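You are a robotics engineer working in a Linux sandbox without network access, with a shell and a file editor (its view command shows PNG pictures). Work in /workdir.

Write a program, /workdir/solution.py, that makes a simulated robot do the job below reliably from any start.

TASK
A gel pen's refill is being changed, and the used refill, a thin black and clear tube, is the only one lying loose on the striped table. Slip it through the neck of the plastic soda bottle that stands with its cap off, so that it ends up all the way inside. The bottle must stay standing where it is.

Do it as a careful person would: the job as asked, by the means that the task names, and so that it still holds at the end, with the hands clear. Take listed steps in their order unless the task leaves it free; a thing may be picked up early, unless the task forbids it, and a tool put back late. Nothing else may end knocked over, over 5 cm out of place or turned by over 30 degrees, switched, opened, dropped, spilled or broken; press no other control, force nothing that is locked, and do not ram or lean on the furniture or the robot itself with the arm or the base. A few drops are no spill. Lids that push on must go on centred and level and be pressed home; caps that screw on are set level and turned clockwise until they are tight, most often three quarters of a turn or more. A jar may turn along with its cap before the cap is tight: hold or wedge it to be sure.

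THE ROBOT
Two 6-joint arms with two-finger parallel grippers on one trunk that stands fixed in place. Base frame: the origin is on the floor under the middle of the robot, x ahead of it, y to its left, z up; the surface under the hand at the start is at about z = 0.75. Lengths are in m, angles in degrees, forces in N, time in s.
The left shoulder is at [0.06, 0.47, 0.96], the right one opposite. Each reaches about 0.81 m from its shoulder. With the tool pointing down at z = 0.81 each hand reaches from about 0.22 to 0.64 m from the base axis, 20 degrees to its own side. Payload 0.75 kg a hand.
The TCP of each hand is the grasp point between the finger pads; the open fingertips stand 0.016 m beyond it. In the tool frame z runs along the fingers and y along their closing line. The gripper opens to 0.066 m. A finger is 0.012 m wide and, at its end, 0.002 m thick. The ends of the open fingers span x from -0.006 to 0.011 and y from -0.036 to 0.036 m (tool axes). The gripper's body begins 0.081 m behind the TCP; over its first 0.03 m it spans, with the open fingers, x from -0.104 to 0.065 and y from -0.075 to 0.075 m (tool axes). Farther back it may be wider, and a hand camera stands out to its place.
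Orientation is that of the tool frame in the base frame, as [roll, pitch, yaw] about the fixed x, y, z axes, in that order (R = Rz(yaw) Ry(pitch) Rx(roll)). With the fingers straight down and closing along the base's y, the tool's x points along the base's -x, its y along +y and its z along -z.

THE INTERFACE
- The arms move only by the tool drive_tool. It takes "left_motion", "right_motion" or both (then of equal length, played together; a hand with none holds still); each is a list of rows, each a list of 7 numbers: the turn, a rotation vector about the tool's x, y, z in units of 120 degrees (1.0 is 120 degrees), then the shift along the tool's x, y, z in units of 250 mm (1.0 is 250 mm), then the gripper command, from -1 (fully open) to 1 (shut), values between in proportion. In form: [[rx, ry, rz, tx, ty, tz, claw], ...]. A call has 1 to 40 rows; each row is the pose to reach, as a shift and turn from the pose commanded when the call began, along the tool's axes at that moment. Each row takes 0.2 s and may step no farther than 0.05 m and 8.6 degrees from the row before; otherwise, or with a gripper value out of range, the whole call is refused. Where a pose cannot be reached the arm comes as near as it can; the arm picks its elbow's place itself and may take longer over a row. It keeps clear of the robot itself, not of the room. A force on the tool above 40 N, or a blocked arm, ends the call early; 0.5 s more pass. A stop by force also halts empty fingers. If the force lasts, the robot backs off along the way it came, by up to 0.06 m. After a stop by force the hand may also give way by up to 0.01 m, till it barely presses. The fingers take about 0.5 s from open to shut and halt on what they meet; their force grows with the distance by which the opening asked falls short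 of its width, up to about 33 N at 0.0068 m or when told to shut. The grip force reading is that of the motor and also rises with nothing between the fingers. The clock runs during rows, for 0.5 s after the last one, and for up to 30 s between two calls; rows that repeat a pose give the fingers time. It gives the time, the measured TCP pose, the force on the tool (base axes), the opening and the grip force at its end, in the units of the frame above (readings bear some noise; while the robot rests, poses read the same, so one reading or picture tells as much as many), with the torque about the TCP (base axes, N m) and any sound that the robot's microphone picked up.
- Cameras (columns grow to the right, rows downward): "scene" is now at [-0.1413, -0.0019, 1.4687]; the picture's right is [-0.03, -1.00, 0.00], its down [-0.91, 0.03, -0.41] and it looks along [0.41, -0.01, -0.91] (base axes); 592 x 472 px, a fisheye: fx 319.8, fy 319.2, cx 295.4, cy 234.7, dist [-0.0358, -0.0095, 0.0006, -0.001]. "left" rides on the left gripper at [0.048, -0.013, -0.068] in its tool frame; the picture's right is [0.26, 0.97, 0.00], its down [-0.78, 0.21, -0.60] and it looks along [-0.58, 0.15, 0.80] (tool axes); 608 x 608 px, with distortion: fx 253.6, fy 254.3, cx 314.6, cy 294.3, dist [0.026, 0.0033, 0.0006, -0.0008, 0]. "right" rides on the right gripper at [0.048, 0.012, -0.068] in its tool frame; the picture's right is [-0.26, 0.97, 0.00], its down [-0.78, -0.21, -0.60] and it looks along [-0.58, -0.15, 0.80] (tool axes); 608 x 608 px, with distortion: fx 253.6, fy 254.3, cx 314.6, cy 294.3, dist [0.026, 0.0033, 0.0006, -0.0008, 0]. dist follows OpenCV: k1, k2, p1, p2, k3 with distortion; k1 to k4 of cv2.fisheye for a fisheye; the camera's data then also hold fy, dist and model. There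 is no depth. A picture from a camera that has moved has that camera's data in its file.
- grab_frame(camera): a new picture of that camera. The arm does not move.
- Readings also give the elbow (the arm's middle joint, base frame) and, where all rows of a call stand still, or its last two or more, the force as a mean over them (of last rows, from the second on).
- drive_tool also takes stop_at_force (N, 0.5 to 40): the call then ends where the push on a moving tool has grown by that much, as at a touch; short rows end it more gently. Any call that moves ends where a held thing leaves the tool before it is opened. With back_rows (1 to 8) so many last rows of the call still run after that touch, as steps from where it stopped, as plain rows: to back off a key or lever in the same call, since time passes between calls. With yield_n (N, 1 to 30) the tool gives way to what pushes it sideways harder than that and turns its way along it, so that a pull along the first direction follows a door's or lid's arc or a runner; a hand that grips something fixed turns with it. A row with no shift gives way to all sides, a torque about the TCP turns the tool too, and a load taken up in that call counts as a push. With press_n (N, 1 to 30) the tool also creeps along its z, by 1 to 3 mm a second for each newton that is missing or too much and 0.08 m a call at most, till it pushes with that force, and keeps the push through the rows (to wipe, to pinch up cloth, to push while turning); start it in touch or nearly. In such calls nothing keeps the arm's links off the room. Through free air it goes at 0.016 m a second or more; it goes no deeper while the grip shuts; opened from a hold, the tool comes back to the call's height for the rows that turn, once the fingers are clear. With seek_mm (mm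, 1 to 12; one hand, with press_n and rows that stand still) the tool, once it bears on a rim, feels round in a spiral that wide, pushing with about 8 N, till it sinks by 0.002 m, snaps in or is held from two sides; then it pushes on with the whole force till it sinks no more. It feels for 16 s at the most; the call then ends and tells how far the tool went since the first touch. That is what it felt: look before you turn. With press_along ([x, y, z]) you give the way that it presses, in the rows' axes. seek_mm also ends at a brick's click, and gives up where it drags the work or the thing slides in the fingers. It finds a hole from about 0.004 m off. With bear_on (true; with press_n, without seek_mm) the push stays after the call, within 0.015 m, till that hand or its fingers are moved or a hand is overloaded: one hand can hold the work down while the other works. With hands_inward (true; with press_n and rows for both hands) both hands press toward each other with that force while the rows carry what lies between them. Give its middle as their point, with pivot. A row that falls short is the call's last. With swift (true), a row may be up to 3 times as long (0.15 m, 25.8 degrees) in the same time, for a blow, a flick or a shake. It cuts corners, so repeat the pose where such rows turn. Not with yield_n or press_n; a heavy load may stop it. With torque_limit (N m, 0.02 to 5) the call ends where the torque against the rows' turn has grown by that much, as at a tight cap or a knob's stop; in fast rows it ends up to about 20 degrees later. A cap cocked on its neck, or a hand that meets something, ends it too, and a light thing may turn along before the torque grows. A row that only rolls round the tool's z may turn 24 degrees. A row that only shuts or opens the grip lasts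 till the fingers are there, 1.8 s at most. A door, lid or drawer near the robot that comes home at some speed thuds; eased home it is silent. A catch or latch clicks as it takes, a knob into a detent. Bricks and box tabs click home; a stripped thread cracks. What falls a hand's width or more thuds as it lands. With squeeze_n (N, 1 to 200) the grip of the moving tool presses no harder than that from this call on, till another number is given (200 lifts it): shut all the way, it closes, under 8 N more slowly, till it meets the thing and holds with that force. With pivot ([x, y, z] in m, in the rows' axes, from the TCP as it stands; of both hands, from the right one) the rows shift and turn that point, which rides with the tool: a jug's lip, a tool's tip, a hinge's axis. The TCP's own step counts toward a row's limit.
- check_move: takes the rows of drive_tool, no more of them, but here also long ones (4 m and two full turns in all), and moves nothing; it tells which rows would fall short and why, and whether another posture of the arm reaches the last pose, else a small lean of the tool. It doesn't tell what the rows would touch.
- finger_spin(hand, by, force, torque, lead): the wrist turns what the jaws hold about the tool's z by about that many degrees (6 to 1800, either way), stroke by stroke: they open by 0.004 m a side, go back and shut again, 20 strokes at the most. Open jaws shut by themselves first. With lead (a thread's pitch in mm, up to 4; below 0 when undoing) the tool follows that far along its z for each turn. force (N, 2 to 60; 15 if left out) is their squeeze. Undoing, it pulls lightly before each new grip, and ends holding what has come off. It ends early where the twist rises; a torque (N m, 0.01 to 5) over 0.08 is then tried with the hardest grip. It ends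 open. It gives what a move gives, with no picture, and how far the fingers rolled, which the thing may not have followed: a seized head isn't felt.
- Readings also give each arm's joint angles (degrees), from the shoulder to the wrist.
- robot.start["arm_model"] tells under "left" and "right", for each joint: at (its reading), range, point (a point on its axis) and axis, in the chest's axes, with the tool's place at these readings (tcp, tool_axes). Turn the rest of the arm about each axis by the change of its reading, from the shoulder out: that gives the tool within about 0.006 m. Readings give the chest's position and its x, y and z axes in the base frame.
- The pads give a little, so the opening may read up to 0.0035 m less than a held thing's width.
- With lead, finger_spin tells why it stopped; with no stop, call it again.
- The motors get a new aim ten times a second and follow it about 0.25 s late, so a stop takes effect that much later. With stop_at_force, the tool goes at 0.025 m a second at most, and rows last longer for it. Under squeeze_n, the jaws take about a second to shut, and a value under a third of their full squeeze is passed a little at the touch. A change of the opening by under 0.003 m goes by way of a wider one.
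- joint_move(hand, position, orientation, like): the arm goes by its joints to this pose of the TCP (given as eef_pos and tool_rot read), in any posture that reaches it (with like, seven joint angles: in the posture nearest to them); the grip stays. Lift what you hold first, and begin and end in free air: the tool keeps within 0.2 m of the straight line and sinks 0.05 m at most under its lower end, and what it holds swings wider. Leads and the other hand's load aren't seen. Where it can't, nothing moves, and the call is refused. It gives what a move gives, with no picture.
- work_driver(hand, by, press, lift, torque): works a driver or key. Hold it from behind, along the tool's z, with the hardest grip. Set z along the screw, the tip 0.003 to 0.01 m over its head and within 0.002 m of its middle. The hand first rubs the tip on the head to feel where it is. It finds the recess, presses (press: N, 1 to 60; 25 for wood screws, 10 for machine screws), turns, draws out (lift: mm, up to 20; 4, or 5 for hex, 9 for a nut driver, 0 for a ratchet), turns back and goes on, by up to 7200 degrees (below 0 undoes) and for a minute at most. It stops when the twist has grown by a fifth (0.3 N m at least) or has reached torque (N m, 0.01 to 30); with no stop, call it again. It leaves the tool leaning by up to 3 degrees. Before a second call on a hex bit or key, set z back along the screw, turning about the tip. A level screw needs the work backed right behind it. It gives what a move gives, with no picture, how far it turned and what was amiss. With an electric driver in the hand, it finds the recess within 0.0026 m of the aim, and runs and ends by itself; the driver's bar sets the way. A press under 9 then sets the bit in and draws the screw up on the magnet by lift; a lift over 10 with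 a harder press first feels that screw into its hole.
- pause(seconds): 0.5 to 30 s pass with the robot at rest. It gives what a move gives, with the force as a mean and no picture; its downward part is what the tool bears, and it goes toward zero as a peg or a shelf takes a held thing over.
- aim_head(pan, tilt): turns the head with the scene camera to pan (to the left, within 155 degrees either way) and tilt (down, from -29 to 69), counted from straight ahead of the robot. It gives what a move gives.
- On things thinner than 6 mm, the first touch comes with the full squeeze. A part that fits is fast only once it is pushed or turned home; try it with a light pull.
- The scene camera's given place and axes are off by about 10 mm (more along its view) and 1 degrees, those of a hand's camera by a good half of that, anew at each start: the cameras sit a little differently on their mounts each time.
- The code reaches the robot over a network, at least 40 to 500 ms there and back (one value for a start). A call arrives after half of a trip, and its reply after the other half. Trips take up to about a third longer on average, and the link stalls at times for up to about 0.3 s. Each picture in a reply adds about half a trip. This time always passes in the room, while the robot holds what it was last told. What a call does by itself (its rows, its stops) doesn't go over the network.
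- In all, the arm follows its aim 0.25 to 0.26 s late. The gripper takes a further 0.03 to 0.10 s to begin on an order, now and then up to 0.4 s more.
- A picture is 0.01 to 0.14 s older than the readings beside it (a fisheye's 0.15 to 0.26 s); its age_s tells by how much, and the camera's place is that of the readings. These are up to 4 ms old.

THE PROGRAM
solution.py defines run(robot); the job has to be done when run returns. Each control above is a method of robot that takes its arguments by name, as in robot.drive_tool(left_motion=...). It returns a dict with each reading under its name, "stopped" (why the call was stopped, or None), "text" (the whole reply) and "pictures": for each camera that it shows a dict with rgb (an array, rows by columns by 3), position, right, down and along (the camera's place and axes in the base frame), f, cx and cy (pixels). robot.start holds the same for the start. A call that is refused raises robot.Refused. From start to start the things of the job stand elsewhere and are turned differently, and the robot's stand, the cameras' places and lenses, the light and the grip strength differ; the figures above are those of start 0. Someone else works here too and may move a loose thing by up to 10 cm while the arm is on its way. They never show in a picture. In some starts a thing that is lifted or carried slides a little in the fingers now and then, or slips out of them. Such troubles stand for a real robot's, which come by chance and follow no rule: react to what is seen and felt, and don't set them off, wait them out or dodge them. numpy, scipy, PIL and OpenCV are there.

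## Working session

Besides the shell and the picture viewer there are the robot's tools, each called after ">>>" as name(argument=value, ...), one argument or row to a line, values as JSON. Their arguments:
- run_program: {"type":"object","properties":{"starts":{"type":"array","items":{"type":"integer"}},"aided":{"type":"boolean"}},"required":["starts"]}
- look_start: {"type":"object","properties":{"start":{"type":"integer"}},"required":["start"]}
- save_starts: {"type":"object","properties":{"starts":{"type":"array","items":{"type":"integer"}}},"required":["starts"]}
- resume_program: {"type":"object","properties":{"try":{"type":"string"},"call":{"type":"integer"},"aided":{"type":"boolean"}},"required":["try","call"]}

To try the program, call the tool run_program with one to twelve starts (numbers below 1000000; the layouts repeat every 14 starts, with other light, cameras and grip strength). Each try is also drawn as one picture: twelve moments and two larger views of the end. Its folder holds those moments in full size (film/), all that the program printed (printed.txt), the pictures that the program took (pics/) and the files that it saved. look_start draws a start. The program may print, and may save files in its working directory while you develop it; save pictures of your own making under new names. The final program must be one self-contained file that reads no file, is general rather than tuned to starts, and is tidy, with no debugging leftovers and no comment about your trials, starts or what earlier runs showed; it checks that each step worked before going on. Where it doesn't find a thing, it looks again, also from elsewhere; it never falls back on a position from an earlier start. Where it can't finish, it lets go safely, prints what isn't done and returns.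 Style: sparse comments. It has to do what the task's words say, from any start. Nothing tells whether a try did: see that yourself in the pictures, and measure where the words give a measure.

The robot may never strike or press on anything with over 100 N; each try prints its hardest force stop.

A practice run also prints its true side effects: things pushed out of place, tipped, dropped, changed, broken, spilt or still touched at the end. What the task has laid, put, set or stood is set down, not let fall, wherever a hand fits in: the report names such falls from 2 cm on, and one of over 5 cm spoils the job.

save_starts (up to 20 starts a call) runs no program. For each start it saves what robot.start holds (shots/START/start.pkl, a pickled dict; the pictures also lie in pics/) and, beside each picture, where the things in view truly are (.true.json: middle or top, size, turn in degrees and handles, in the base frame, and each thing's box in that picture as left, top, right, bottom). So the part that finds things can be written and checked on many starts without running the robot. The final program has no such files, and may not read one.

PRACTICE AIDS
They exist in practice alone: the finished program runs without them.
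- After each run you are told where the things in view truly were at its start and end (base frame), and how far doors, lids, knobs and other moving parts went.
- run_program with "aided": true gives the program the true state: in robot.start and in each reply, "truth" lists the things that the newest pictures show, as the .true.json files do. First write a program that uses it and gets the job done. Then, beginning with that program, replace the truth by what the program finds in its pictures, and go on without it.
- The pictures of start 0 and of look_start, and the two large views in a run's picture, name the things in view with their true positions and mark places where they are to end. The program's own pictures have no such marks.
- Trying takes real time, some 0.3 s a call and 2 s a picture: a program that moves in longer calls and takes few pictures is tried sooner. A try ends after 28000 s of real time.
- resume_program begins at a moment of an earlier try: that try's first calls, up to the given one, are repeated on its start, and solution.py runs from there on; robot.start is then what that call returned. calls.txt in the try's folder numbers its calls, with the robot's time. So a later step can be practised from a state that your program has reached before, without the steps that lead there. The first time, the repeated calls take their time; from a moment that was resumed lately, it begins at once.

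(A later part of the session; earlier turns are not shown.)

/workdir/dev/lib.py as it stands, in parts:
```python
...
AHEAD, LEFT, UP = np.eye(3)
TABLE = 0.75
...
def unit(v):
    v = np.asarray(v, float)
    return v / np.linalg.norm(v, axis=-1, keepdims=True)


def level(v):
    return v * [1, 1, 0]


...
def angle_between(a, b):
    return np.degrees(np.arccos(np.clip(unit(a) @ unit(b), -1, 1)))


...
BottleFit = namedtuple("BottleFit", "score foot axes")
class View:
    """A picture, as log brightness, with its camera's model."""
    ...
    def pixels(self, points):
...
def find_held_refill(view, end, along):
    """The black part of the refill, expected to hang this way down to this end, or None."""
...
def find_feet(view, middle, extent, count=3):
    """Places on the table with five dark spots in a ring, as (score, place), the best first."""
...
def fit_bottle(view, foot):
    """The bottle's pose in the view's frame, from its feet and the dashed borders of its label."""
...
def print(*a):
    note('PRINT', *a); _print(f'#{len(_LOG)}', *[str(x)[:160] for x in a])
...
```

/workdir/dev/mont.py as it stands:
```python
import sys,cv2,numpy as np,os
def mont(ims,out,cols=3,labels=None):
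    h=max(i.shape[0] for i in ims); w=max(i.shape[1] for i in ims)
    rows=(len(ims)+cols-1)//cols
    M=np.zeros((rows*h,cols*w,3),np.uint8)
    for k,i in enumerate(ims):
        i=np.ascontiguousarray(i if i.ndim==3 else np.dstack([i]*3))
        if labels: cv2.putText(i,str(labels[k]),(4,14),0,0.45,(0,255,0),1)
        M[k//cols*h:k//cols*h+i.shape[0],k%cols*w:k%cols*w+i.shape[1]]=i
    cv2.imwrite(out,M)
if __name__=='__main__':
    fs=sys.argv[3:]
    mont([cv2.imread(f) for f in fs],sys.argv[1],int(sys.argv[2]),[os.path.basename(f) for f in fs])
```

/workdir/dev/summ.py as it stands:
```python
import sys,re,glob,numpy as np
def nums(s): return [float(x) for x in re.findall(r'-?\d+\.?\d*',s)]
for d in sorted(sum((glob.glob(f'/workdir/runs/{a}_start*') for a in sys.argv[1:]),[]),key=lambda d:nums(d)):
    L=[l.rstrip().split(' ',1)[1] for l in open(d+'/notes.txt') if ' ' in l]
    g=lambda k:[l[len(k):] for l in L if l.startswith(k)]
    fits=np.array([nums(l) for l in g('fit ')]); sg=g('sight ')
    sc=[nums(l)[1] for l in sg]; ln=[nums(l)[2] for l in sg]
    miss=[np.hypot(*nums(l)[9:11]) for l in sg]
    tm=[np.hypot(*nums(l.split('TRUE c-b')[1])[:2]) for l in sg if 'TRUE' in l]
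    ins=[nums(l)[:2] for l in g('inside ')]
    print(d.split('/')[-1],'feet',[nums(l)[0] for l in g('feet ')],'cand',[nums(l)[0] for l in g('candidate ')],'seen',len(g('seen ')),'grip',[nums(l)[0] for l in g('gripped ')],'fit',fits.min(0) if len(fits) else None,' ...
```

```bash
cd /workdir; for s in 3 7; do echo == $s; grep -E " fit | held | sight " runs/006_start$s/notes.txt | cut -c1-150; done; cat > dev/show.py <<'E'
import sys,pickle,cv2,numpy as np
from mont import mont
ims,lab=[],[]
for a in sys.argv[2:]:
    run,idx=a.split(':'); L=pickle.load(open(f'/workdir/runs/{run}/log.pkl','rb'))
    for i in idx.split(','):
        p=list(L[int(i)-1][2]['pictures'].values())[0]; ims.append(np.ascontiguousarray(np.asarray(p['rgb'])[...,::-1])); lab.append(f'{run} #{i}')
mont(ims,'/workdir/view/a.png',int(sys.argv[1]),lab)
E
A=$(grep " sight 1" runs/006_start3/notes.txt | head -1 | cut -d' ' -f1 | tr -d '#'); B=$(grep " sight 1" runs/006_start7/notes.txt | head -1 | cut -d' ' -f1 | tr -d '#'); C=$(grep " inside" runs/006_start7/notes.txt | tail -1 | cut -d' ' -f1 | tr -d '#'); python dev/show.py 3 006_start3:$A 006_start7:$B,$C
```

```text
== 3
#7 fit 0.42 0.81
#33 fit 0.43 0.81
#33 held ((0.99 70.50 16.75) (0.43 73.50 38.90) (0.17 56.50 40.64))
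#33 sight 0 0.99 70.50 [79.5 -1.6 26.9] [ 0.99 -0.03  0.14] [ 10.4 -21.8  58.7] TRUE c-b [12. -3.] tilt 172 yaw -127.0 tip 57 btilt 0
#35 fit 0.36 0.67
#35 held ((0.85 66.50 5.86) (0.04 105.00 46.33) (-0.04 0.50 49.87))
#35 sight 1 0.85 66.50 [80.8  4.6 28.7] [ 0.99 -0.11  0.12] [ 11.5 -20.2  54.7] TRUE c-b [12. -3.] tilt 172 yaw -127.0 tip 54 btilt 0
#38 fit 0.37 0.68
#38 held ((0.54 44.50 29.81) (0.26 84.50 10.79) (0.40 85.00 10.30))
#38 sight 1 0.40 85.00 [85.3  4.3 29.4] [ 0.99 -0.09  0.12] [ 0.2  1.  12.9] TRUE c-b [-3. -1.] tilt 178 yaw -129.0 tip 17 btilt 0
#40 fit 0.43 0.82
#40 held ((0.79 74.00 3.94) (0.39 47.50 47.39) (0.27 54.00 28.55))
#40 sight 0 0.79 74.00 [85.9  4.  29.8] [ 0.99 -0.1   0.13] [-0.2  0.1 13.2] TRUE c-b [-4. -1.] tilt 178 yaw -129.0 tip 18 btilt 0
#44 fit 0.43 0.83
#44 held ((0.90 74.50 3.33) (0.85 74.50 3.26) (0.78 74.50 3.23))
#44 sight 0 0.90 74.50 [87.1  4.3 29.5] [ 0.99 -0.09  0.13] [  0.9  -0.1 -15.8] TRUE c-b [-1. -1.] tilt 179 yaw -129.0 tip -10 btilt 0
#46 fit 0.35 0.69
#46 held ((0.75 72.50 4.40) (0.06 0.50 19.42) (0.03 33.00 38.45))
#46 sight 1 0.75 72.50 [83.4  5.6 29.2] [ 0.99 -0.06  0.14] [  2.2   1.1 -14.1] TRUE c-b [ 0. -1.] tilt 179 yaw -129.0 tip -12 btilt 0
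#50 fit 0.36 0.64
#50 held ((0.72 80.50 1.51) (0.58 82.00 2.86) (0.65 79.00 1.21))
#50 sight 1 0.72 80.50 [84.   5.3 29.2] [ 0.99 -0.08  0.13] [  0.9   0.  -67.4] TRUE c-b [0. 0.] tilt 179 yaw -129.0 tip -65 btilt 0
#52 fit 0.43 0.80
#52 held ((0.94 72.50 2.49) (-0.01 0.50 44.21) (-0.04 0.50 75.12))
#52 sight 0 0.94 72.50 [82.6  4.8 29.8] [ 0.98 -0.09  0.15] [  0.6   0.4 -68.1] TRUE c-b [0. 0.] tilt 179 yaw -129.0 tip -67 btilt 0
#55 fit 0.41 0.82
#57 fit 0.27 0.63
== 7
#6 fit 0.18 0.83
#33 fit 0.21 0.80
#33 held ((1.40 79.50 14.88) (0.53 73.00 48.44) (0.29 94.00 29.79))
#33 sight 0 1.40 79.50 [81.8 -2.1 26.2] [ 1.   -0.01  0.04] [  6.1 -14.5  58.7] TRUE c-b [ -7. -13.] tilt 177 yaw -110.0 tip 62 btilt 0
#35 fit 0.17 0.77
#35 held ((1.09 58.50 12.58) (0.26 111.00 38.54) (-0.04 0.50 73.39))
#35 sight 1 1.09 58.50 [ 77.9 -14.6  22.5] [ 1.   -0.01  0.04] [ -4.6 -18.   63.4] TRUE c-b [ -6. -13.] tilt 177 yaw -109.0 tip 62 btilt 0
#38 fit 0.17 0.75
#38 held ((0.90 79.50 5.60) (0.94 77.00 3.41) (0.10 82.00 88.97))
#38 sight 1 0.94 77.00 [ 79.7 -15.5  22.4] [ 1.   -0.02  0.04] [-2.   0.5 18.2] TRUE c-b [-1.  1.] tilt 180 yaw -109.0 tip 19 btilt 0
#40 fit 0.20 0.81
#40 held ((1.13 73.50 2.79) (0.40 132.50 51.73) (0.28 52.50 30.68))
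#40 sight 0 1.13 73.50 [ 78.8 -15.9  22.9] [ 1.   -0.03  0.05] [-2.1 -0.8 17.6] TRUE c-b [-1.  2.] tilt 180 yaw -108.0 tip 18 btilt 0
#43 fit 0.19 0.79
#43 held ((1.13 73.00 0.87) (1.12 73.00 0.60) (0.04 21.00 51.90))
#43 sight 0 1.13 73.00 [ 79.3 -16.3  23.3] [ 1.   -0.03  0.05] [  0.1  -1.2 -11.6] TRUE c-b [ 0. -1.] tilt 178 yaw -109.0 tip -11 btilt 0
#45 fit 0.17 0.78
#45 held ((1.16 73.00 3.71) (0.11 70.50 55.00) (0.03 24.00 45.67))
#45 sight 1 1.16 73.00 [ 77.5 -14.9  23.6] [ 1.   -0.01  0.06] [  1.6  -0.7 -11.3] TRUE c-b [ 0. -1.] tilt 178 yaw -108.0 tip -12 btilt 0
#50 fit 0.17 0.74
#50 held ((0.78 75.00 1.21) (0.21 61.50 43.90) (0.06 0.50 79.13))
#50 sight 1 0.78 75.00 [ 77.4 -16.   23.3] [ 1.   -0.01  0.06] [ -0.9  -0.4 -69.3] TRUE c-b [-1.  0.] tilt 179 yaw -108.0 tip -70 btilt 0
#52 fit 0.19 0.62
#52 held ((0.72 70.50 2.30) (0.03 32.50 44.19) (-0.00 0.50 46.18))
#52 sight 0 0.72 70.50 [ 75.5 -16.3  23.6] [ 1.   -0.01  0.06] [ -1.6  -0.3 -69.6] TRUE c-b [-1.  0.] tilt 179 yaw -108.0 tip -72 btilt 0
#55 fit 0.16 0.79
#57 fit 0.12 0.76
```

View /workdir/view/a.png

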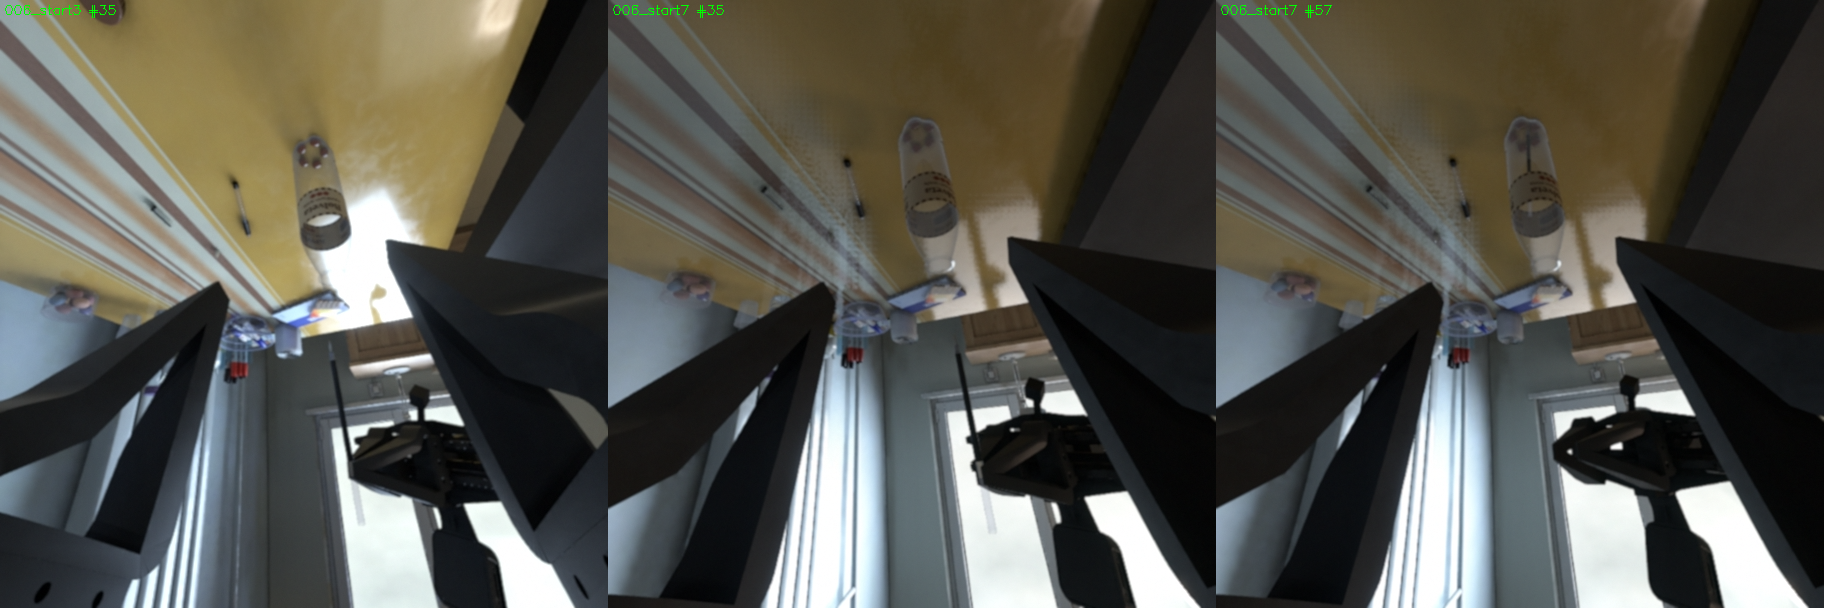

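>>> run_program(
  starts=[1403,2805,4211,5603,7005,8411,9803,11205,12611,14007,15403,16811],
  aided=true,
)

```text
start 1403: the program ran to its end; ended at 111 s after 59 calls; force stops 0; side effects: none; picture: runs/007_start1403/film.png
truly, at the start (base frame, m): old refill middle [0.431, 0.086, 0.752], turned 0.0 degrees; soda bottle middle [0.461, -0.094, 0.865], turned 118.0 degrees
truly, at the end (base frame, m): old refill middle [0.449, -0.088, 0.817], turned -125.0 degrees; soda bottle middle [0.461, -0.094, 0.865], turned 118.0 degrees; wooden bead middle [0.5, 0.385, 0.771], turned 160.0 degrees; wooden bead middle [0.486, 0.358, 0.771], turned -90.0 degrees; wooden bead middle [0.495, 0.371, 0.771], turned 35.0 degrees
#60 The refill is in the bottle.
calls 60 pics 15 cpu 11

start 2805: the program ran to its end; ended at 131 s after 71 calls; force stops 0; side effects: none; picture: runs/007_start2805/film.png
truly, at the start (base frame, m): old refill middle [0.431, 0.036, 0.752], turned 0.0 degrees; soda bottle middle [0.463, -0.203, 0.865], turned 3.0 degrees
truly, at the end (base frame, m): old refill middle [0.457, -0.215, 0.817], turned -94.0 degrees; soda bottle middle [0.463, -0.203, 0.865], turned 3.0 degrees
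#72 The refill is in the bottle.
calls 72 pics 15 cpu 11

start 4211: the program ran to its end; ended at 117 s after 64 calls; force stops 0; side effects: none; picture: runs/007_start4211/film.png
truly, at the start (base frame, m): old refill middle [0.431, 0.086, 0.752], turned 0.0 degrees; soda bottle middle [0.372, -0.074, 0.865], turned -37.0 degrees
truly, at the end (base frame, m): old refill middle [0.361, -0.086, 0.818], turned -129.0 degrees; soda bottle middle [0.372, -0.074, 0.865], turned -37.0 degrees; wooden bead middle [0.5, 0.385, 0.771], turned 160.0 degrees; wooden bead middle [0.486, 0.358, 0.771], turned -90.0 degrees; wooden bead middle [0.495, 0.371, 0.771], turned 35.0 degrees; wooden bead middle [0.514, 0.378, 0.771], turned -175.0 degrees; wooden bead middle [0.5, 0.351, 0.771], turned -65.0 degrees; wooden bead middle [0.509, 0.364, 0.771], turned 60.0 degrees
truly, parts that move: case lid turns from 0 (shut) to 170 (open) degrees: -0 at the start, -0 to -0 on the way, -0 at the end
#65 The refill is in the bottle.
calls 65 pics 15 cpu 11

start 5603: the program ran to its end; ended at 131 s after 71 calls; force stops 0; side effects: none; picture: runs/007_start5603/film.png
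truly, at the start (base frame, m): old refill middle [0.431, 0.086, 0.752], turned 0.0 degrees; soda bottle middle [0.461, -0.094, 0.865], turned 118.0 degrees
truly, at the end (base frame, m): old refill middle [0.466, -0.092, 0.815], turned -111.0 degrees; soda bottle middle [0.461, -0.094, 0.865], turned 118.0 degrees; wooden bead middle [0.5, 0.385, 0.771], turned 160.0 degrees; wooden bead middle [0.486, 0.358, 0.771], turned -90.0 degrees; wooden bead middle [0.495, 0.371, 0.771], turned 35.0 degrees
#72 The refill is in the bottle.
calls 72 pics 19 cpu 14

start 7005: the program ran to its end; ended at 123 s after 74 calls; force stops 0; side effects: none; picture: runs/007_start7005/film.png
truly, at the start (base frame, m): old refill middle [0.431, 0.036, 0.752], turned 0.0 degrees; soda bottle middle [0.463, -0.203, 0.865], turned 3.0 degrees
truly, at the end (base frame, m): old refill middle [0.459, -0.199, 0.815], turned -100.0 degrees; soda bottle middle [0.463, -0.203, 0.865], turned 3.0 degrees
#75 The refill is in the bottle.
calls 75 pics 17 cpu 13

start 8411: the program ran to its end; ended at 159 s after 81 calls; force stops 0; side effects: none; picture: runs/007_start8411/film.png
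truly, at the start (base frame, m): old refill middle [0.431, 0.086, 0.752], turned 0.0 degrees; soda bottle middle [0.372, -0.074, 0.865], turned -37.0 degrees
truly, at the end (base frame, m): old refill middle [0.367, -0.073, 0.815], turned -135.0 degrees; soda bottle middle [0.372, -0.074, 0.865], turned -37.0 degrees; wooden bead middle [0.5, 0.385, 0.771], turned 160.0 degrees; wooden bead middle [0.486, 0.358, 0.771], turned -90.0 degrees; wooden bead middle [0.495, 0.371, 0.771], turned 35.0 degrees
truly, parts that move: case lid turns from 0 (shut) to 170 (open) degrees: -0 at the start, -0 to -0 on the way, -0 at the end
#47 Setback: the held refill was not seen.
#82 The refill is in the bottle.
calls 82 pics 21 cpu 16

start 9803: the program ran to its end; ended at 121 s after 58 calls; force stops 0; side effects: none; picture: runs/007_start9803/film.png
truly, at the start (base frame, m): old refill middle [0.431, 0.086, 0.752], turned 0.0 degrees; soda bottle middle [0.461, -0.094, 0.865], turned 118.0 degrees
truly, at the end (base frame, m): old refill middle [0.464, -0.093, 0.815], turned -114.0 degrees; soda bottle middle [0.461, -0.094, 0.865], turned 118.0 degrees; wooden bead middle [0.5, 0.385, 0.771], turned 160.0 degrees; wooden bead middle [0.486, 0.358, 0.771], turned -90.0 degrees; wooden bead middle [0.495, 0.371, 0.771], turned 35.0 degrees
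#59 The refill is in the bottle.
calls 59 pics 15 cpu 14

start 11205: the program ran to its end; ended at 143 s after 79 calls; force stops 0; side effects: none; picture: runs/007_start11205/film.png
truly, at the start (base frame, m): old refill middle [0.431, 0.036, 0.752], turned 0.0 degrees; soda bottle middle [0.463, -0.203, 0.865], turned 3.0 degrees
truly, at the end (base frame, m): old refill middle [0.463, -0.195, 0.816], turned -101.0 degrees; soda bottle middle [0.463, -0.203, 0.865], turned 3.0 degrees
#80 The refill is in the bottle.
calls 80 pics 17 cpu 13

start 12611: the program ran to its end; ended at 113 s after 65 calls; force stops 0; side effects: none; picture: runs/007_start12611/film.png
truly, at the start (base frame, m): old refill middle [0.431, 0.086, 0.752], turned 0.0 degrees; soda bottle middle [0.372, -0.074, 0.865], turned -37.0 degrees
truly, at the end (base frame, m): old refill middle [0.362, -0.088, 0.818], turned -128.0 degrees; soda bottle middle [0.372, -0.074, 0.865], turned -37.0 degrees; wooden bead middle [0.5, 0.385, 0.771], turned 160.0 degrees; wooden bead middle [0.486, 0.358, 0.771], turned -90.0 degrees; wooden bead middle [0.495, 0.371, 0.771], turned 35.0 degrees
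truly, parts that move: case lid turns from 0 (shut) to 170 (open) degrees: -0 at the start, -0 to -0 on the way, -0 at the end
#66 The refill is in the bottle.
calls 66 pics 17 cpu 13

start 14007: the program ran to its end; ended at 114 s after 59 calls; force stops 0; side effects: none; picture: runs/007_start14007/film.png
truly, at the start (base frame, m): old refill middle [0.381, 0.036, 0.752], turned 0.0 degrees; soda bottle middle [0.425, -0.136, 0.865], turned 80.0 degrees; wooden bead middle [0.45, 0.335, 0.771], turned 160.0 degrees; wooden bead middle [0.445, 0.321, 0.771], turned 35.0 degrees; wooden bead middle [0.436, 0.308, 0.771], turned -90.0 degrees; wooden bead middle [0.464, 0.328, 0.771], turned -175.0 degrees; case lid middle [0.484, 0.331, 0.779], turned to -0.0 degrees (shut 0.0, open 170.0)
truly, at the end (base frame, m): old refill middle [0.438, -0.146, 0.818], turned -99.0 degrees; soda bottle middle [0.425, -0.136, 0.865], turned 80.0 degrees; wooden bead middle [0.45, 0.335, 0.771], turned 160.0 degrees; wooden bead middle [0.445, 0.321, 0.771], turned 35.0 degrees; wooden bead middle [0.436, 0.308, 0.771], turned -90.0 degrees; wooden bead middle [0.464, 0.328, 0.771], turned -175.0 degrees; case lid middle [0.484, 0.331, 0.779], turned to -0.0 degrees (shut 0.0, open 170.0); wooden bead middle [0.459, 0.314, 0.771], turned 60.0 degrees
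truly, parts that move: case lid turns from 0 (shut) to 170 (open) degrees: -0 at the start, -0 to -0 on the way, -0 at the end
#60 The refill is in the bottle.
calls 60 pics 15 cpu 10

start 15403: the program ran to its end; ended at 116 s after 58 calls; force stops 0; side effects: none; picture: runs/007_start15403/film.png
truly, at the start (base frame, m): old refill middle [0.431, 0.086, 0.752], turned 0.0 degrees; soda bottle middle [0.461, -0.094, 0.865], turned 118.0 degrees
truly, at the end (base frame, m): old refill middle [0.456, -0.092, 0.815], turned -130.0 degrees; soda bottle middle [0.461, -0.094, 0.865], turned 118.0 degrees; wooden bead middle [0.5, 0.385, 0.771], turned 160.0 degrees; wooden bead middle [0.486, 0.358, 0.771], turned -90.0 degrees; wooden bead middle [0.495, 0.371, 0.771], turned 35.0 degrees
#59 The refill is in the bottle.
calls 59 pics 15 cpu 11

start 16811: the program ran to its end; ended at 112 s after 59 calls; force stops 0; side effects: none; picture: runs/007_start16811/film.png
truly, at the start (base frame, m): old refill middle [0.431, 0.086, 0.752], turned 0.0 degrees; soda bottle middle [0.372, -0.074, 0.865], turned -37.0 degrees
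truly, at the end (base frame, m): old refill middle [0.367, -0.071, 0.814], turned -133.0 degrees; soda bottle middle [0.372, -0.074, 0.865], turned -37.0 degrees; wooden bead middle [0.5, 0.385, 0.771], turned 160.0 degrees; wooden bead middle [0.486, 0.358, 0.771], turned -90.0 degrees; wooden bead middle [0.495, 0.371, 0.771], turned 35.0 degrees
#60 The refill is in the bottle.
calls 60 pics 15 cpu 11
```

```bash
cd /workdir; python dev/summ.py 007 | cut -c4-; grep -E " held | sight |PRINT" runs/007_start8411/notes.txt | cut -c1-150 | head -16; echo; grep -E " sight " runs/007_start5603/notes.txt | cut -c1-150; echo; grep -E " bring " runs/007_start11205/notes.txt | cut -c1-150 | head -16
```

```text
_start1403 feet [0.24] cand [0.71] seen 1 grip [3.6] fit [0.22 0.88] held 0.98 57-80 miss 14 1 1 2 true 4 1 1 2 in [[0.6, 44.5], [0.55, 42.0]] bring 14
_start2805 feet [0.14] cand [0.66] seen 1 grip [3.8] fit [0.22 0.83] held 1.01 72-92 miss 27 1 4 1 true 35 1 4 2 in [[0.65, 43.0], [0.59, 41.5]] bring 29
_start4211 feet [0.15] cand [0.39] seen 1 grip [3.8] fit [0.16 0.84] held 1.05 53-77 miss 10 0 2 2 true 10 0 1 1 in [[0.51, 37.5], [0.45, 48.5]] bring 20
_start5603 feet [0.3] cand [0.64] seen 1 grip [3.6] fit [0.38 0.75] held 0.63 41-83 miss 12 5 4 1 0 0 true 4 0 2 0 1 1 in [[0.65, 45.0], [0.6, 45.5]] bring 23
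_start7005 feet [0.28] cand [0.59] seen 1 grip [3.7] fit [0.36 0.82] held 0.47 34-80 miss 18 5 2 1 0 true 21 2 2 3 1 in [[0.76, 51.0], [0.7, 43.5]] bring 30
_start8411 feet [0.31] cand [0.83] seen 1 grip [3.5] fit [0.38 0.87] held 0.41 35-83 miss 12 8 14 3 1 1 true 13 1 14 1 1 1 in [[0.94, 40.5], [0.98, 41.5]] bring 28
_start9803 feet [0.15] cand [0.53] seen 1 grip [3.8] fit [0.14 0.29] held 0.99 60-74 miss 4 2 2 1 true 14 1 1 1 in [[0.6, 36.5], [0.52, 40.5]] bring 14
_start11205 feet [0.11] cand [0.43] seen 1 grip [3.8] fit [0.19 0.87] held 1.19 68-81 miss 16 6 2 6 2 true 19 1 2 6 1 in [[0.58, 41.0], [0.62, 42.0]] bring 35
_start12611 feet [0.32] cand [0.57] seen 1 grip [3.9] fit [0.32 0.78] held 0.48 46-81 miss 16 7 4 1 1 true 9 1 1 1 1 in [[0.61, 42.0], [0.57, 38.5]] bring 19
_start14007 feet [0.12] cand [0.48] seen 1 grip [3.7] fit [0.15 0.8 ] held 1.05 58-90 miss 30 4 2 1 true 25 1 1 0 in [[0.53, 49.0], [0.41, 38.0]] bring 16
_start15403 feet [0.1] cand [0.48] seen 1 grip [3.6] fit [0.11 0.8 ] held 0.92 60-78 miss 6 1 0 1 true 10 1 1 1 in [[0.6, 35.5], [0.53, 44.5]] bring 14
_start16811 feet [0.28] cand [0.56] seen 1 grip [3.5] fit [0.22 0.85] held 1.14 56-77 miss 11 1 2 1 true 9 1 1 1 in [[0.74, 44.5], [0.61, 39.0]] bring 15
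#34 held ((1.50 77.00 12.99) (1.50 76.50 12.83) (0.48 65.50 41.39))
#34 sight 0 1.50 76.50 [88.2 -3.5 25.8] [ 1.   -0.    0.01] [  3.1 -12.6  46.6] TRUE c-b [ -2. -13.] tilt 179 yaw -132.0 tip 48 btilt 0
#36 held ((0.58 60.50 13.16) (-0.09 0.50 71.94) (0.04 36.00 52.59))
#36 sight 1 0.58 60.50 [81.2 -6.9 24.7] [1.   0.02 0.02] [  0.8 -12.1  52.5] TRUE c-b [ -2. -13.] tilt 179 yaw -132.0 tip 46 btilt 0
#40 held ((0.28 85.50 19.24) (0.41 35.50 31.28) (-0.02 0.50 69.51))
#40 sight 1 0.41 35.50 [69.  -3.8 25.4] [1.   0.08 0.04] [ 6.9  2.5 31.6] TRUE c-b [0. 1.] tilt 178 yaw -131.0 tip 13 btilt 0
#42 held ((1.12 77.50 21.40) (1.06 78.50 22.21) (0.41 38.50 41.30))
#42 sight 0 1.12 77.50 [68.7 -3.7 25.1] [1.   0.09 0.03] [ 7.5  3.  31.8] TRUE c-b [0. 1.] tilt 178 yaw -131.0 tip 13 btilt 0
#45 held ((1.30 77.50 21.71) (0.37 112.00 47.35) (-0.01 0.50 45.38))
#45 sight 0 1.30 77.50 [68.7 -3.6 25. ] [1.   0.09 0.04] [-0.4 -0.  16.9] TRUE c-b [-2.  0.] tilt 174 yaw -131.0 tip -2 btilt 0
#47 held ((1.06 32.00 25.25) (0.02 30.00 36.43) (0.00 20.00 43.67))
#47 PRINT Setback: the held refill was not seen.
#55 held ((1.50 76.50 12.88) (0.49 66.00 41.43) (0.27 47.00 33.56))
#55 sight 0 1.50 76.50 [88.1 -3.4 25.9] [ 1.   -0.    0.01] [  2.4 -13.9  48.5] TRUE c-b [ -2. -14.] tilt 178 yaw -132.0 tip 50 btilt 0
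#57 held ((0.81 62.00 5.65) (-0.04 0.50 70.88) (0.05 106.00 42.22))
#57 sight 1 0.81 62.00 [86.6 -9.3 24.1] [ 1.   -0.04  0.  ] [ -4.9 -16.8  54.3] TRUE c-b [ -1. -14.] tilt 178 yaw -132.0 tip 53 btilt 0

#34 sight 0 1.01 73.50 [83.6 -0.3 20.1] [ 1.   -0.02  0.06] [ 5.2 -9.1 51.9] TRUE c-b [ 2. -3.] tilt 175 yaw -123.0 tip 52 btilt 0
#36 sight 1 0.73 61.50 [82.2 -3.8 19.1] [ 0.99 -0.09  0.04] [ -3.3 -11.5  53.5] TRUE c-b [ 2. -3.] tilt 175 yaw -123.0 tip 52 btilt 0
#40 sight 1 0.63 77.50 [85.3 -1.1 20. ] [ 1.   -0.05  0.06] [ 4.6  0.9 14.6] TRUE c-b [0. 0.] tilt 179 yaw -124.0 tip 16 btilt 0
#42 sight 0 0.88 75.00 [86.4 -0.8 19.7] [ 1.   -0.05  0.06] [ 4.4  1.6 11.7] TRUE c-b [0. 0.] tilt 179 yaw -124.0 tip 14 btilt 0
#46 sight 0 0.86 75.00 [86.  -0.4 19.3] [ 1.   -0.04  0.05] [-0.8  0.1 14.9] TRUE c-b [-2. -2.] tilt 178 yaw -124.0 tip 18 btilt 0
#48 sight 1 0.66 83.00 [86.3 -2.8 18.7] [ 1.   -0.08  0.05] [-4.1  0.  16. ] TRUE c-b [-2. -1.] tilt 178 yaw -124.0 tip 19 btilt 0
#51 sight 1 0.64 82.00 [87.  -2.6 18.8] [ 1.   -0.08  0.05] [ 0.9  0.5 19.4] TRUE c-b [0. 0.] tilt 180 yaw -124.0 tip 23 btilt 0
#53 sight 0 0.87 74.50 [87.1 -2.8 19. ] [ 1.   -0.07  0.04] [ 0.9  0.9 18.4] TRUE c-b [0. 0.] tilt 180 yaw -124.0 tip 22 btilt 0
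#57 sight 0 1.07 74.00 [87.2 -3.2 19.4] [ 0.99 -0.09  0.06] [ -0.2  -0.2 -14.8] TRUE c-b [0. 0.] tilt 180 yaw -124.0 tip -11 btilt 0
#59 sight 1 0.92 41.00 [82.9 -2.4 19.3] [ 0.99 -0.1   0.06] [  0.1   0.2 -12.4] TRUE c-b [0. 1.] tilt 180 yaw -124.0 tip -13 btilt 0
#63 sight 1 0.79 76.50 [84.9 -1.4 19.7] [ 0.99 -0.1   0.06] [  0.4  -0.3 -65.7] TRUE c-b [ 0. -1.] tilt 178 yaw -124.0 tip -66 btilt 0
#65 sight 0 1.01 72.50 [85.4 -1.4 19.6] [ 0.99 -0.09  0.05] [ -0.   -0.3 -68.8] TRUE c-b [-1. -1.] tilt 178 yaw -124.0 tip -67 btilt 0

#28 bring [ 1.9  2.8 67.3] 1.40 [ 0.09  1.37  0.    0.   -0.43  0.57] [59.1 57.4 17.7  1.7 13.7 -2.3]
#29 bring [ 1.1 -0.6 54.8] 1.20 [-0.    0.24  0.    0.    0.38  0.23] [59.3 57.5 19.8 -0.6 11.5  0.3]
#30 bring [-1.9 -0.3 27.4] 1.40 [-0.06 -1.5   0.    0.   -0.49 -0.34] [59.3 58.8 20.8  0.1 11.8  0.2]
#31 bring [ 0.9 -1.6 55.7] 1.20 [-0.09  0.24  0.    0.    0.6   0.36] [59.4 58.8 17.1 -0.1 13.  -0.3]
#32 bring [-1.6 -0.5 41.2] 0.40 [-0.09 -0.58  0.    0.   -0.21 -0.15] [59.4 58.8 18.7 -0.4 12.9  0.5]
#33 bring [-0.2 -1.8 81. ] 2.70 [-0.03  1.19  0.    0.    0.41 -0.2 ] [59.3 58.9 13.1 -0.5 15.4  0.7]
#34 bring [-0.4  1.7 40.3] 0.90 [-0.02 -0.52  0.    0.   -0.64  0.29] [59.3 58.9 18.6 -0.4 13.4  0.1]
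#35 bring [ 0.4  0.4 41.5] 0.40 [ 0.13 -0.59  0.    0.   -0.1  -0.38] [59.2 58.  20.6 -1.6 11.6  1.9]
#36 bring [ 0.4 -1.1 65.9] 1.80 [-0.1   1.04  0.    0.    0.39  0.32] [59.4 57.9 17.4 -1.4 13.   1. ]
#37 bring [-1.3  0.2 46.8] 0.00 [-0.08 -0.15  0.    0.   -0.31  0.  ] [59.3 58.  19.7  0.5 12.4 -0.5]
#38 bring [ 0.6 -0.6 51.7] 0.70 [0.01 0.05 0.   0.   0.26 0.05] [59.3 58.3 18.6 -0.3 12.4  0.2]
#41 bring [ -6.9 -14.   50.1] 2.57 [-1.5 -6.8 16.3  0.  -8.8  2.5] [59.2 58.2 18.8 -0.3 12.3  0.2]
#42 bring [ 0.7 -0.7 12.9] 1.39 [ 0.01 -2.04  3.94  0.   -3.29  0.02] [57.8 53.3 33.9  0.7  4.2  1.7]
#43 bring [-1.6  -0.7  -5.94] 1.74 [-0.15 -1.26 -0.87  0.    0.39  0.14] [57.9 52.7 38.5  0.7  0.6  1.6]
#44 bring [ 0.1 -0.5 18.3] 0.08 [ 0.01 -0.17  0.36  0.   -0.17 -0.08] [57.7 51.7 37.2  4.   1.2 -1.5]
#47 bring [ 4.9  3.4 20.3] 2.71 [-0.24 -0.39  1.58  0.   -1.42  2.71] [57.7 51.5 36.8  5.1  1.3 -2.6]
```

```bash
cd /workdir/dev; cat > mkbench.py <<'E'
from lib import *
import pickle,glob,sys
from builtins import print
out=[]
for d in sorted(glob.glob('../runs/00[5-7]_start*')):
    L=pickle.load(open(d+'/log.pkl','rb'))
    N=[l.split() for l in open(d+'/notes.txt')]
    for n in N:
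        if n[1] not in('sight','inside') and 'held refill was' not in ' '.join(n): continue
        i=int(n[0][1:])-1; rep=L[i][2]; t=rep['truth']; t=t['things'] if isinstance(t,dict) else t
        T={o['name']:o for o in t}; pic=list(rep['pictures'].values())[0]; v=View(pic)
        B=level(np.array(T['soda bottle']['centre']))+UP*TABLE
        ff=find_feet(v,B,(0.14,0.14)); fits=[(s,fit_bottle(v,f)) for s,f in ff[:2]]
        out.append(dict(name=d[8:]+':%d'%(i+1),kind=n[1],station=int(n[2]) if n[1]=='sight' else 1,pic=pic,B=B,refill=T['old refill'],fits=[(s,tuple(f)) for s,f in fits]))
pickle.dump(out,open('bench.pkl','wb')); print(len(out),out[0]['refill'])
good,bad=[],[]
for o in out:
    f=sorted(o['fits'],key=lambda x:-x[0]-x[1][0])
    good.append((f[0][0],f[0][1][0],angle_between(f[0][1][2][:,2],UP))); bad+= [(x[0],x[1][0],angle_between(x[1][2][:,2],UP)) for x in f[1:]]
print(np.percentile(good,[0,2,10,50,90,100],axis=0).T); print(np.percentile(bad,[0,50,90,98,100],axis=0).T)
print(sorted(np.round(bad,2).tolist(),key=lambda x:-x[1])[:8])
E
time python mkbench.py
```

```text
282 {'name': 'old refill', 'centre': [0.439, -0.171, 1.099], 'size': [0.005, 0.005, 0.128], 'yaw': -95.0, 'tilt': 177, 'foot_top_z': [1.035, 1.163]}
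[[0.12 0.15 0.18 0.33 0.44 0.54]
 [0.63 0.71 0.79 0.87 0.9  0.93]
 [0.07 0.36 0.7  1.66 2.89 3.82]]
[[ 0.02  0.1   0.15  0.18  0.19]
 [ 0.16  0.33  0.42  0.57  0.63]
 [ 0.34  9.   12.97 14.18 16.01]]
[[0.17, 0.63, 10.09], [0.09, 0.6, 12.49], [0.08, 0.59, 1.53], [0.11, 0.58, 12.36], [0.09, 0.57, 2.58], [0.08, 0.57, 2.74], [0.12, 0.57, 2.79], [0.09, 0.55, 1.94]]
real	4m55.359s
user	4m38.993s
sys	0m15.428s
```

```bash
cd /workdir/dev; cat > tb.py <<'E'
from lib import *
import pickle,sys,time
from mont import mont
from builtins import print
O=[o for o in pickle.load(open('bench.pkl','rb')) if o['kind']!='inside']
rng=np.random.default_rng(0); R=[]; t0=time.time()
for o in O:
    v=View(o['pic']); fit=BottleFit(*max(o['fits'],key=lambda x:x[0]+x[1][0])[1]); B=o['B']
    v.place,v.axes=B+(v.place-fit.foot)@fit.axes,fit.axes.T@v.axes
    c=np.array(o['refill']['centre']); e=c-UP*0.047
    bar=find_held_refill(v,e+rng.normal(0,0.006,3),unit(-UP+rng.normal(0,0.05,3)))
    if bar is None: R.append((o,v,None,99,99,99,0,0)); continue
    n=unit(np.cross(bar.end-v.place,bar.start-v.place)); ray=unit(bar.end-v.place)
    R.append((o,v,bar,n@(c-v.place)*1000,n@(c-UP*0.064-v.place)*1000 if o['refill']['tilt']>=179 else 0,np.cross(n,ray)@(e-v.place)*1000,np.linalg.norm(bar.end-bar.start)*1000,bar.score))
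print('time',(time.time()-t0)/len(O))
for st in (0,1):
    A=np.array([r[3:] for r in R if r[0]['station']==st and r[2]]); T=A[A[:,1]!=0,1]; W=A[abs(A[:,3]-75)<7]
    print(st,len(A),'none',sum(r[2] is None and r[0]['station']==st for r in R),'centre %.2f+-%.2f max %.1f'%(A[:,0].mean(),A[:,0].std(),abs(A[:,0]).max()),'tip %.2f+-%.2f max %.1f'%(T.mean(),T.std(),abs(T).max()),'end %.1f+-%.1f max %.0f'%(A[:,2].mean(),A[:,2].std(),abs(A[:,2]).max()),'whole %d end max %.0f'%(len(W),abs(W[:,2]).max()),'minscore %.2f'%A[:,4].min())
ims=[]
for o,v,bar,*err in sorted(R,key=lambda r:-max(abs(r[3]),abs(r[4])/1.5,abs(r[5])/6))[:8]:
    print(o['name'],o['station'],np.round(err,1))
    im=cv2.resize((np.asarray(o['pic']['rgb'])[...,::-1]/255.)**0.6*255,None,fx=2,fy=2).astype(np.uint8)
    if bar:
        for q in v.pixels(np.array([bar.start,bar.end])): cv2.circle(im,(int(q[0]*2+1),int(q[1]*2+1)),2,(0,255,0),-1)
    u,w=(v.pixels(np.array(o['refill']['centre']))*2).astype(int); ims.append(im[w-170:w+130,u-90:u+90])
mont(ims,'../view/a.png',8)
E
python tb.py
```

```text
time 0.05844513955323592
0 115 none 0 centre 0.12+-0.47 max 1.4 tip 0.22+-0.57 max 1.5 end -0.8+-3.5 max 17 whole 104 end max 4 minscore 0.46
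1 113 none 2 centre -0.30+-0.62 max 2.3 tip -0.52+-1.16 max 3.8 end -0.8+-7.1 max 32 whole 74 end max 7 minscore 0.32
007_start7005:60 1 [99 99 99  0  0]
007_start8411:47 1 [99 99 99  0  0]
006_start3:38 1 [ -2.3   0.  -31.8  41.    0.5]
005_start5:37 1 [  0.7   0.  -28.7  46.    0.8]
006_start12:52 1 [  0.4  -0.3 -28.3  40.    1.4]
006_start10:48 1 [ -0.7  -3.8 -24.5  43.    1. ]
006_start1:49 1 [ -0.6  -2.4 -22.3  50.    1.3]
006_start8:57 1 [  0.3  -2.3 -20.5  50.5   1.1]
```

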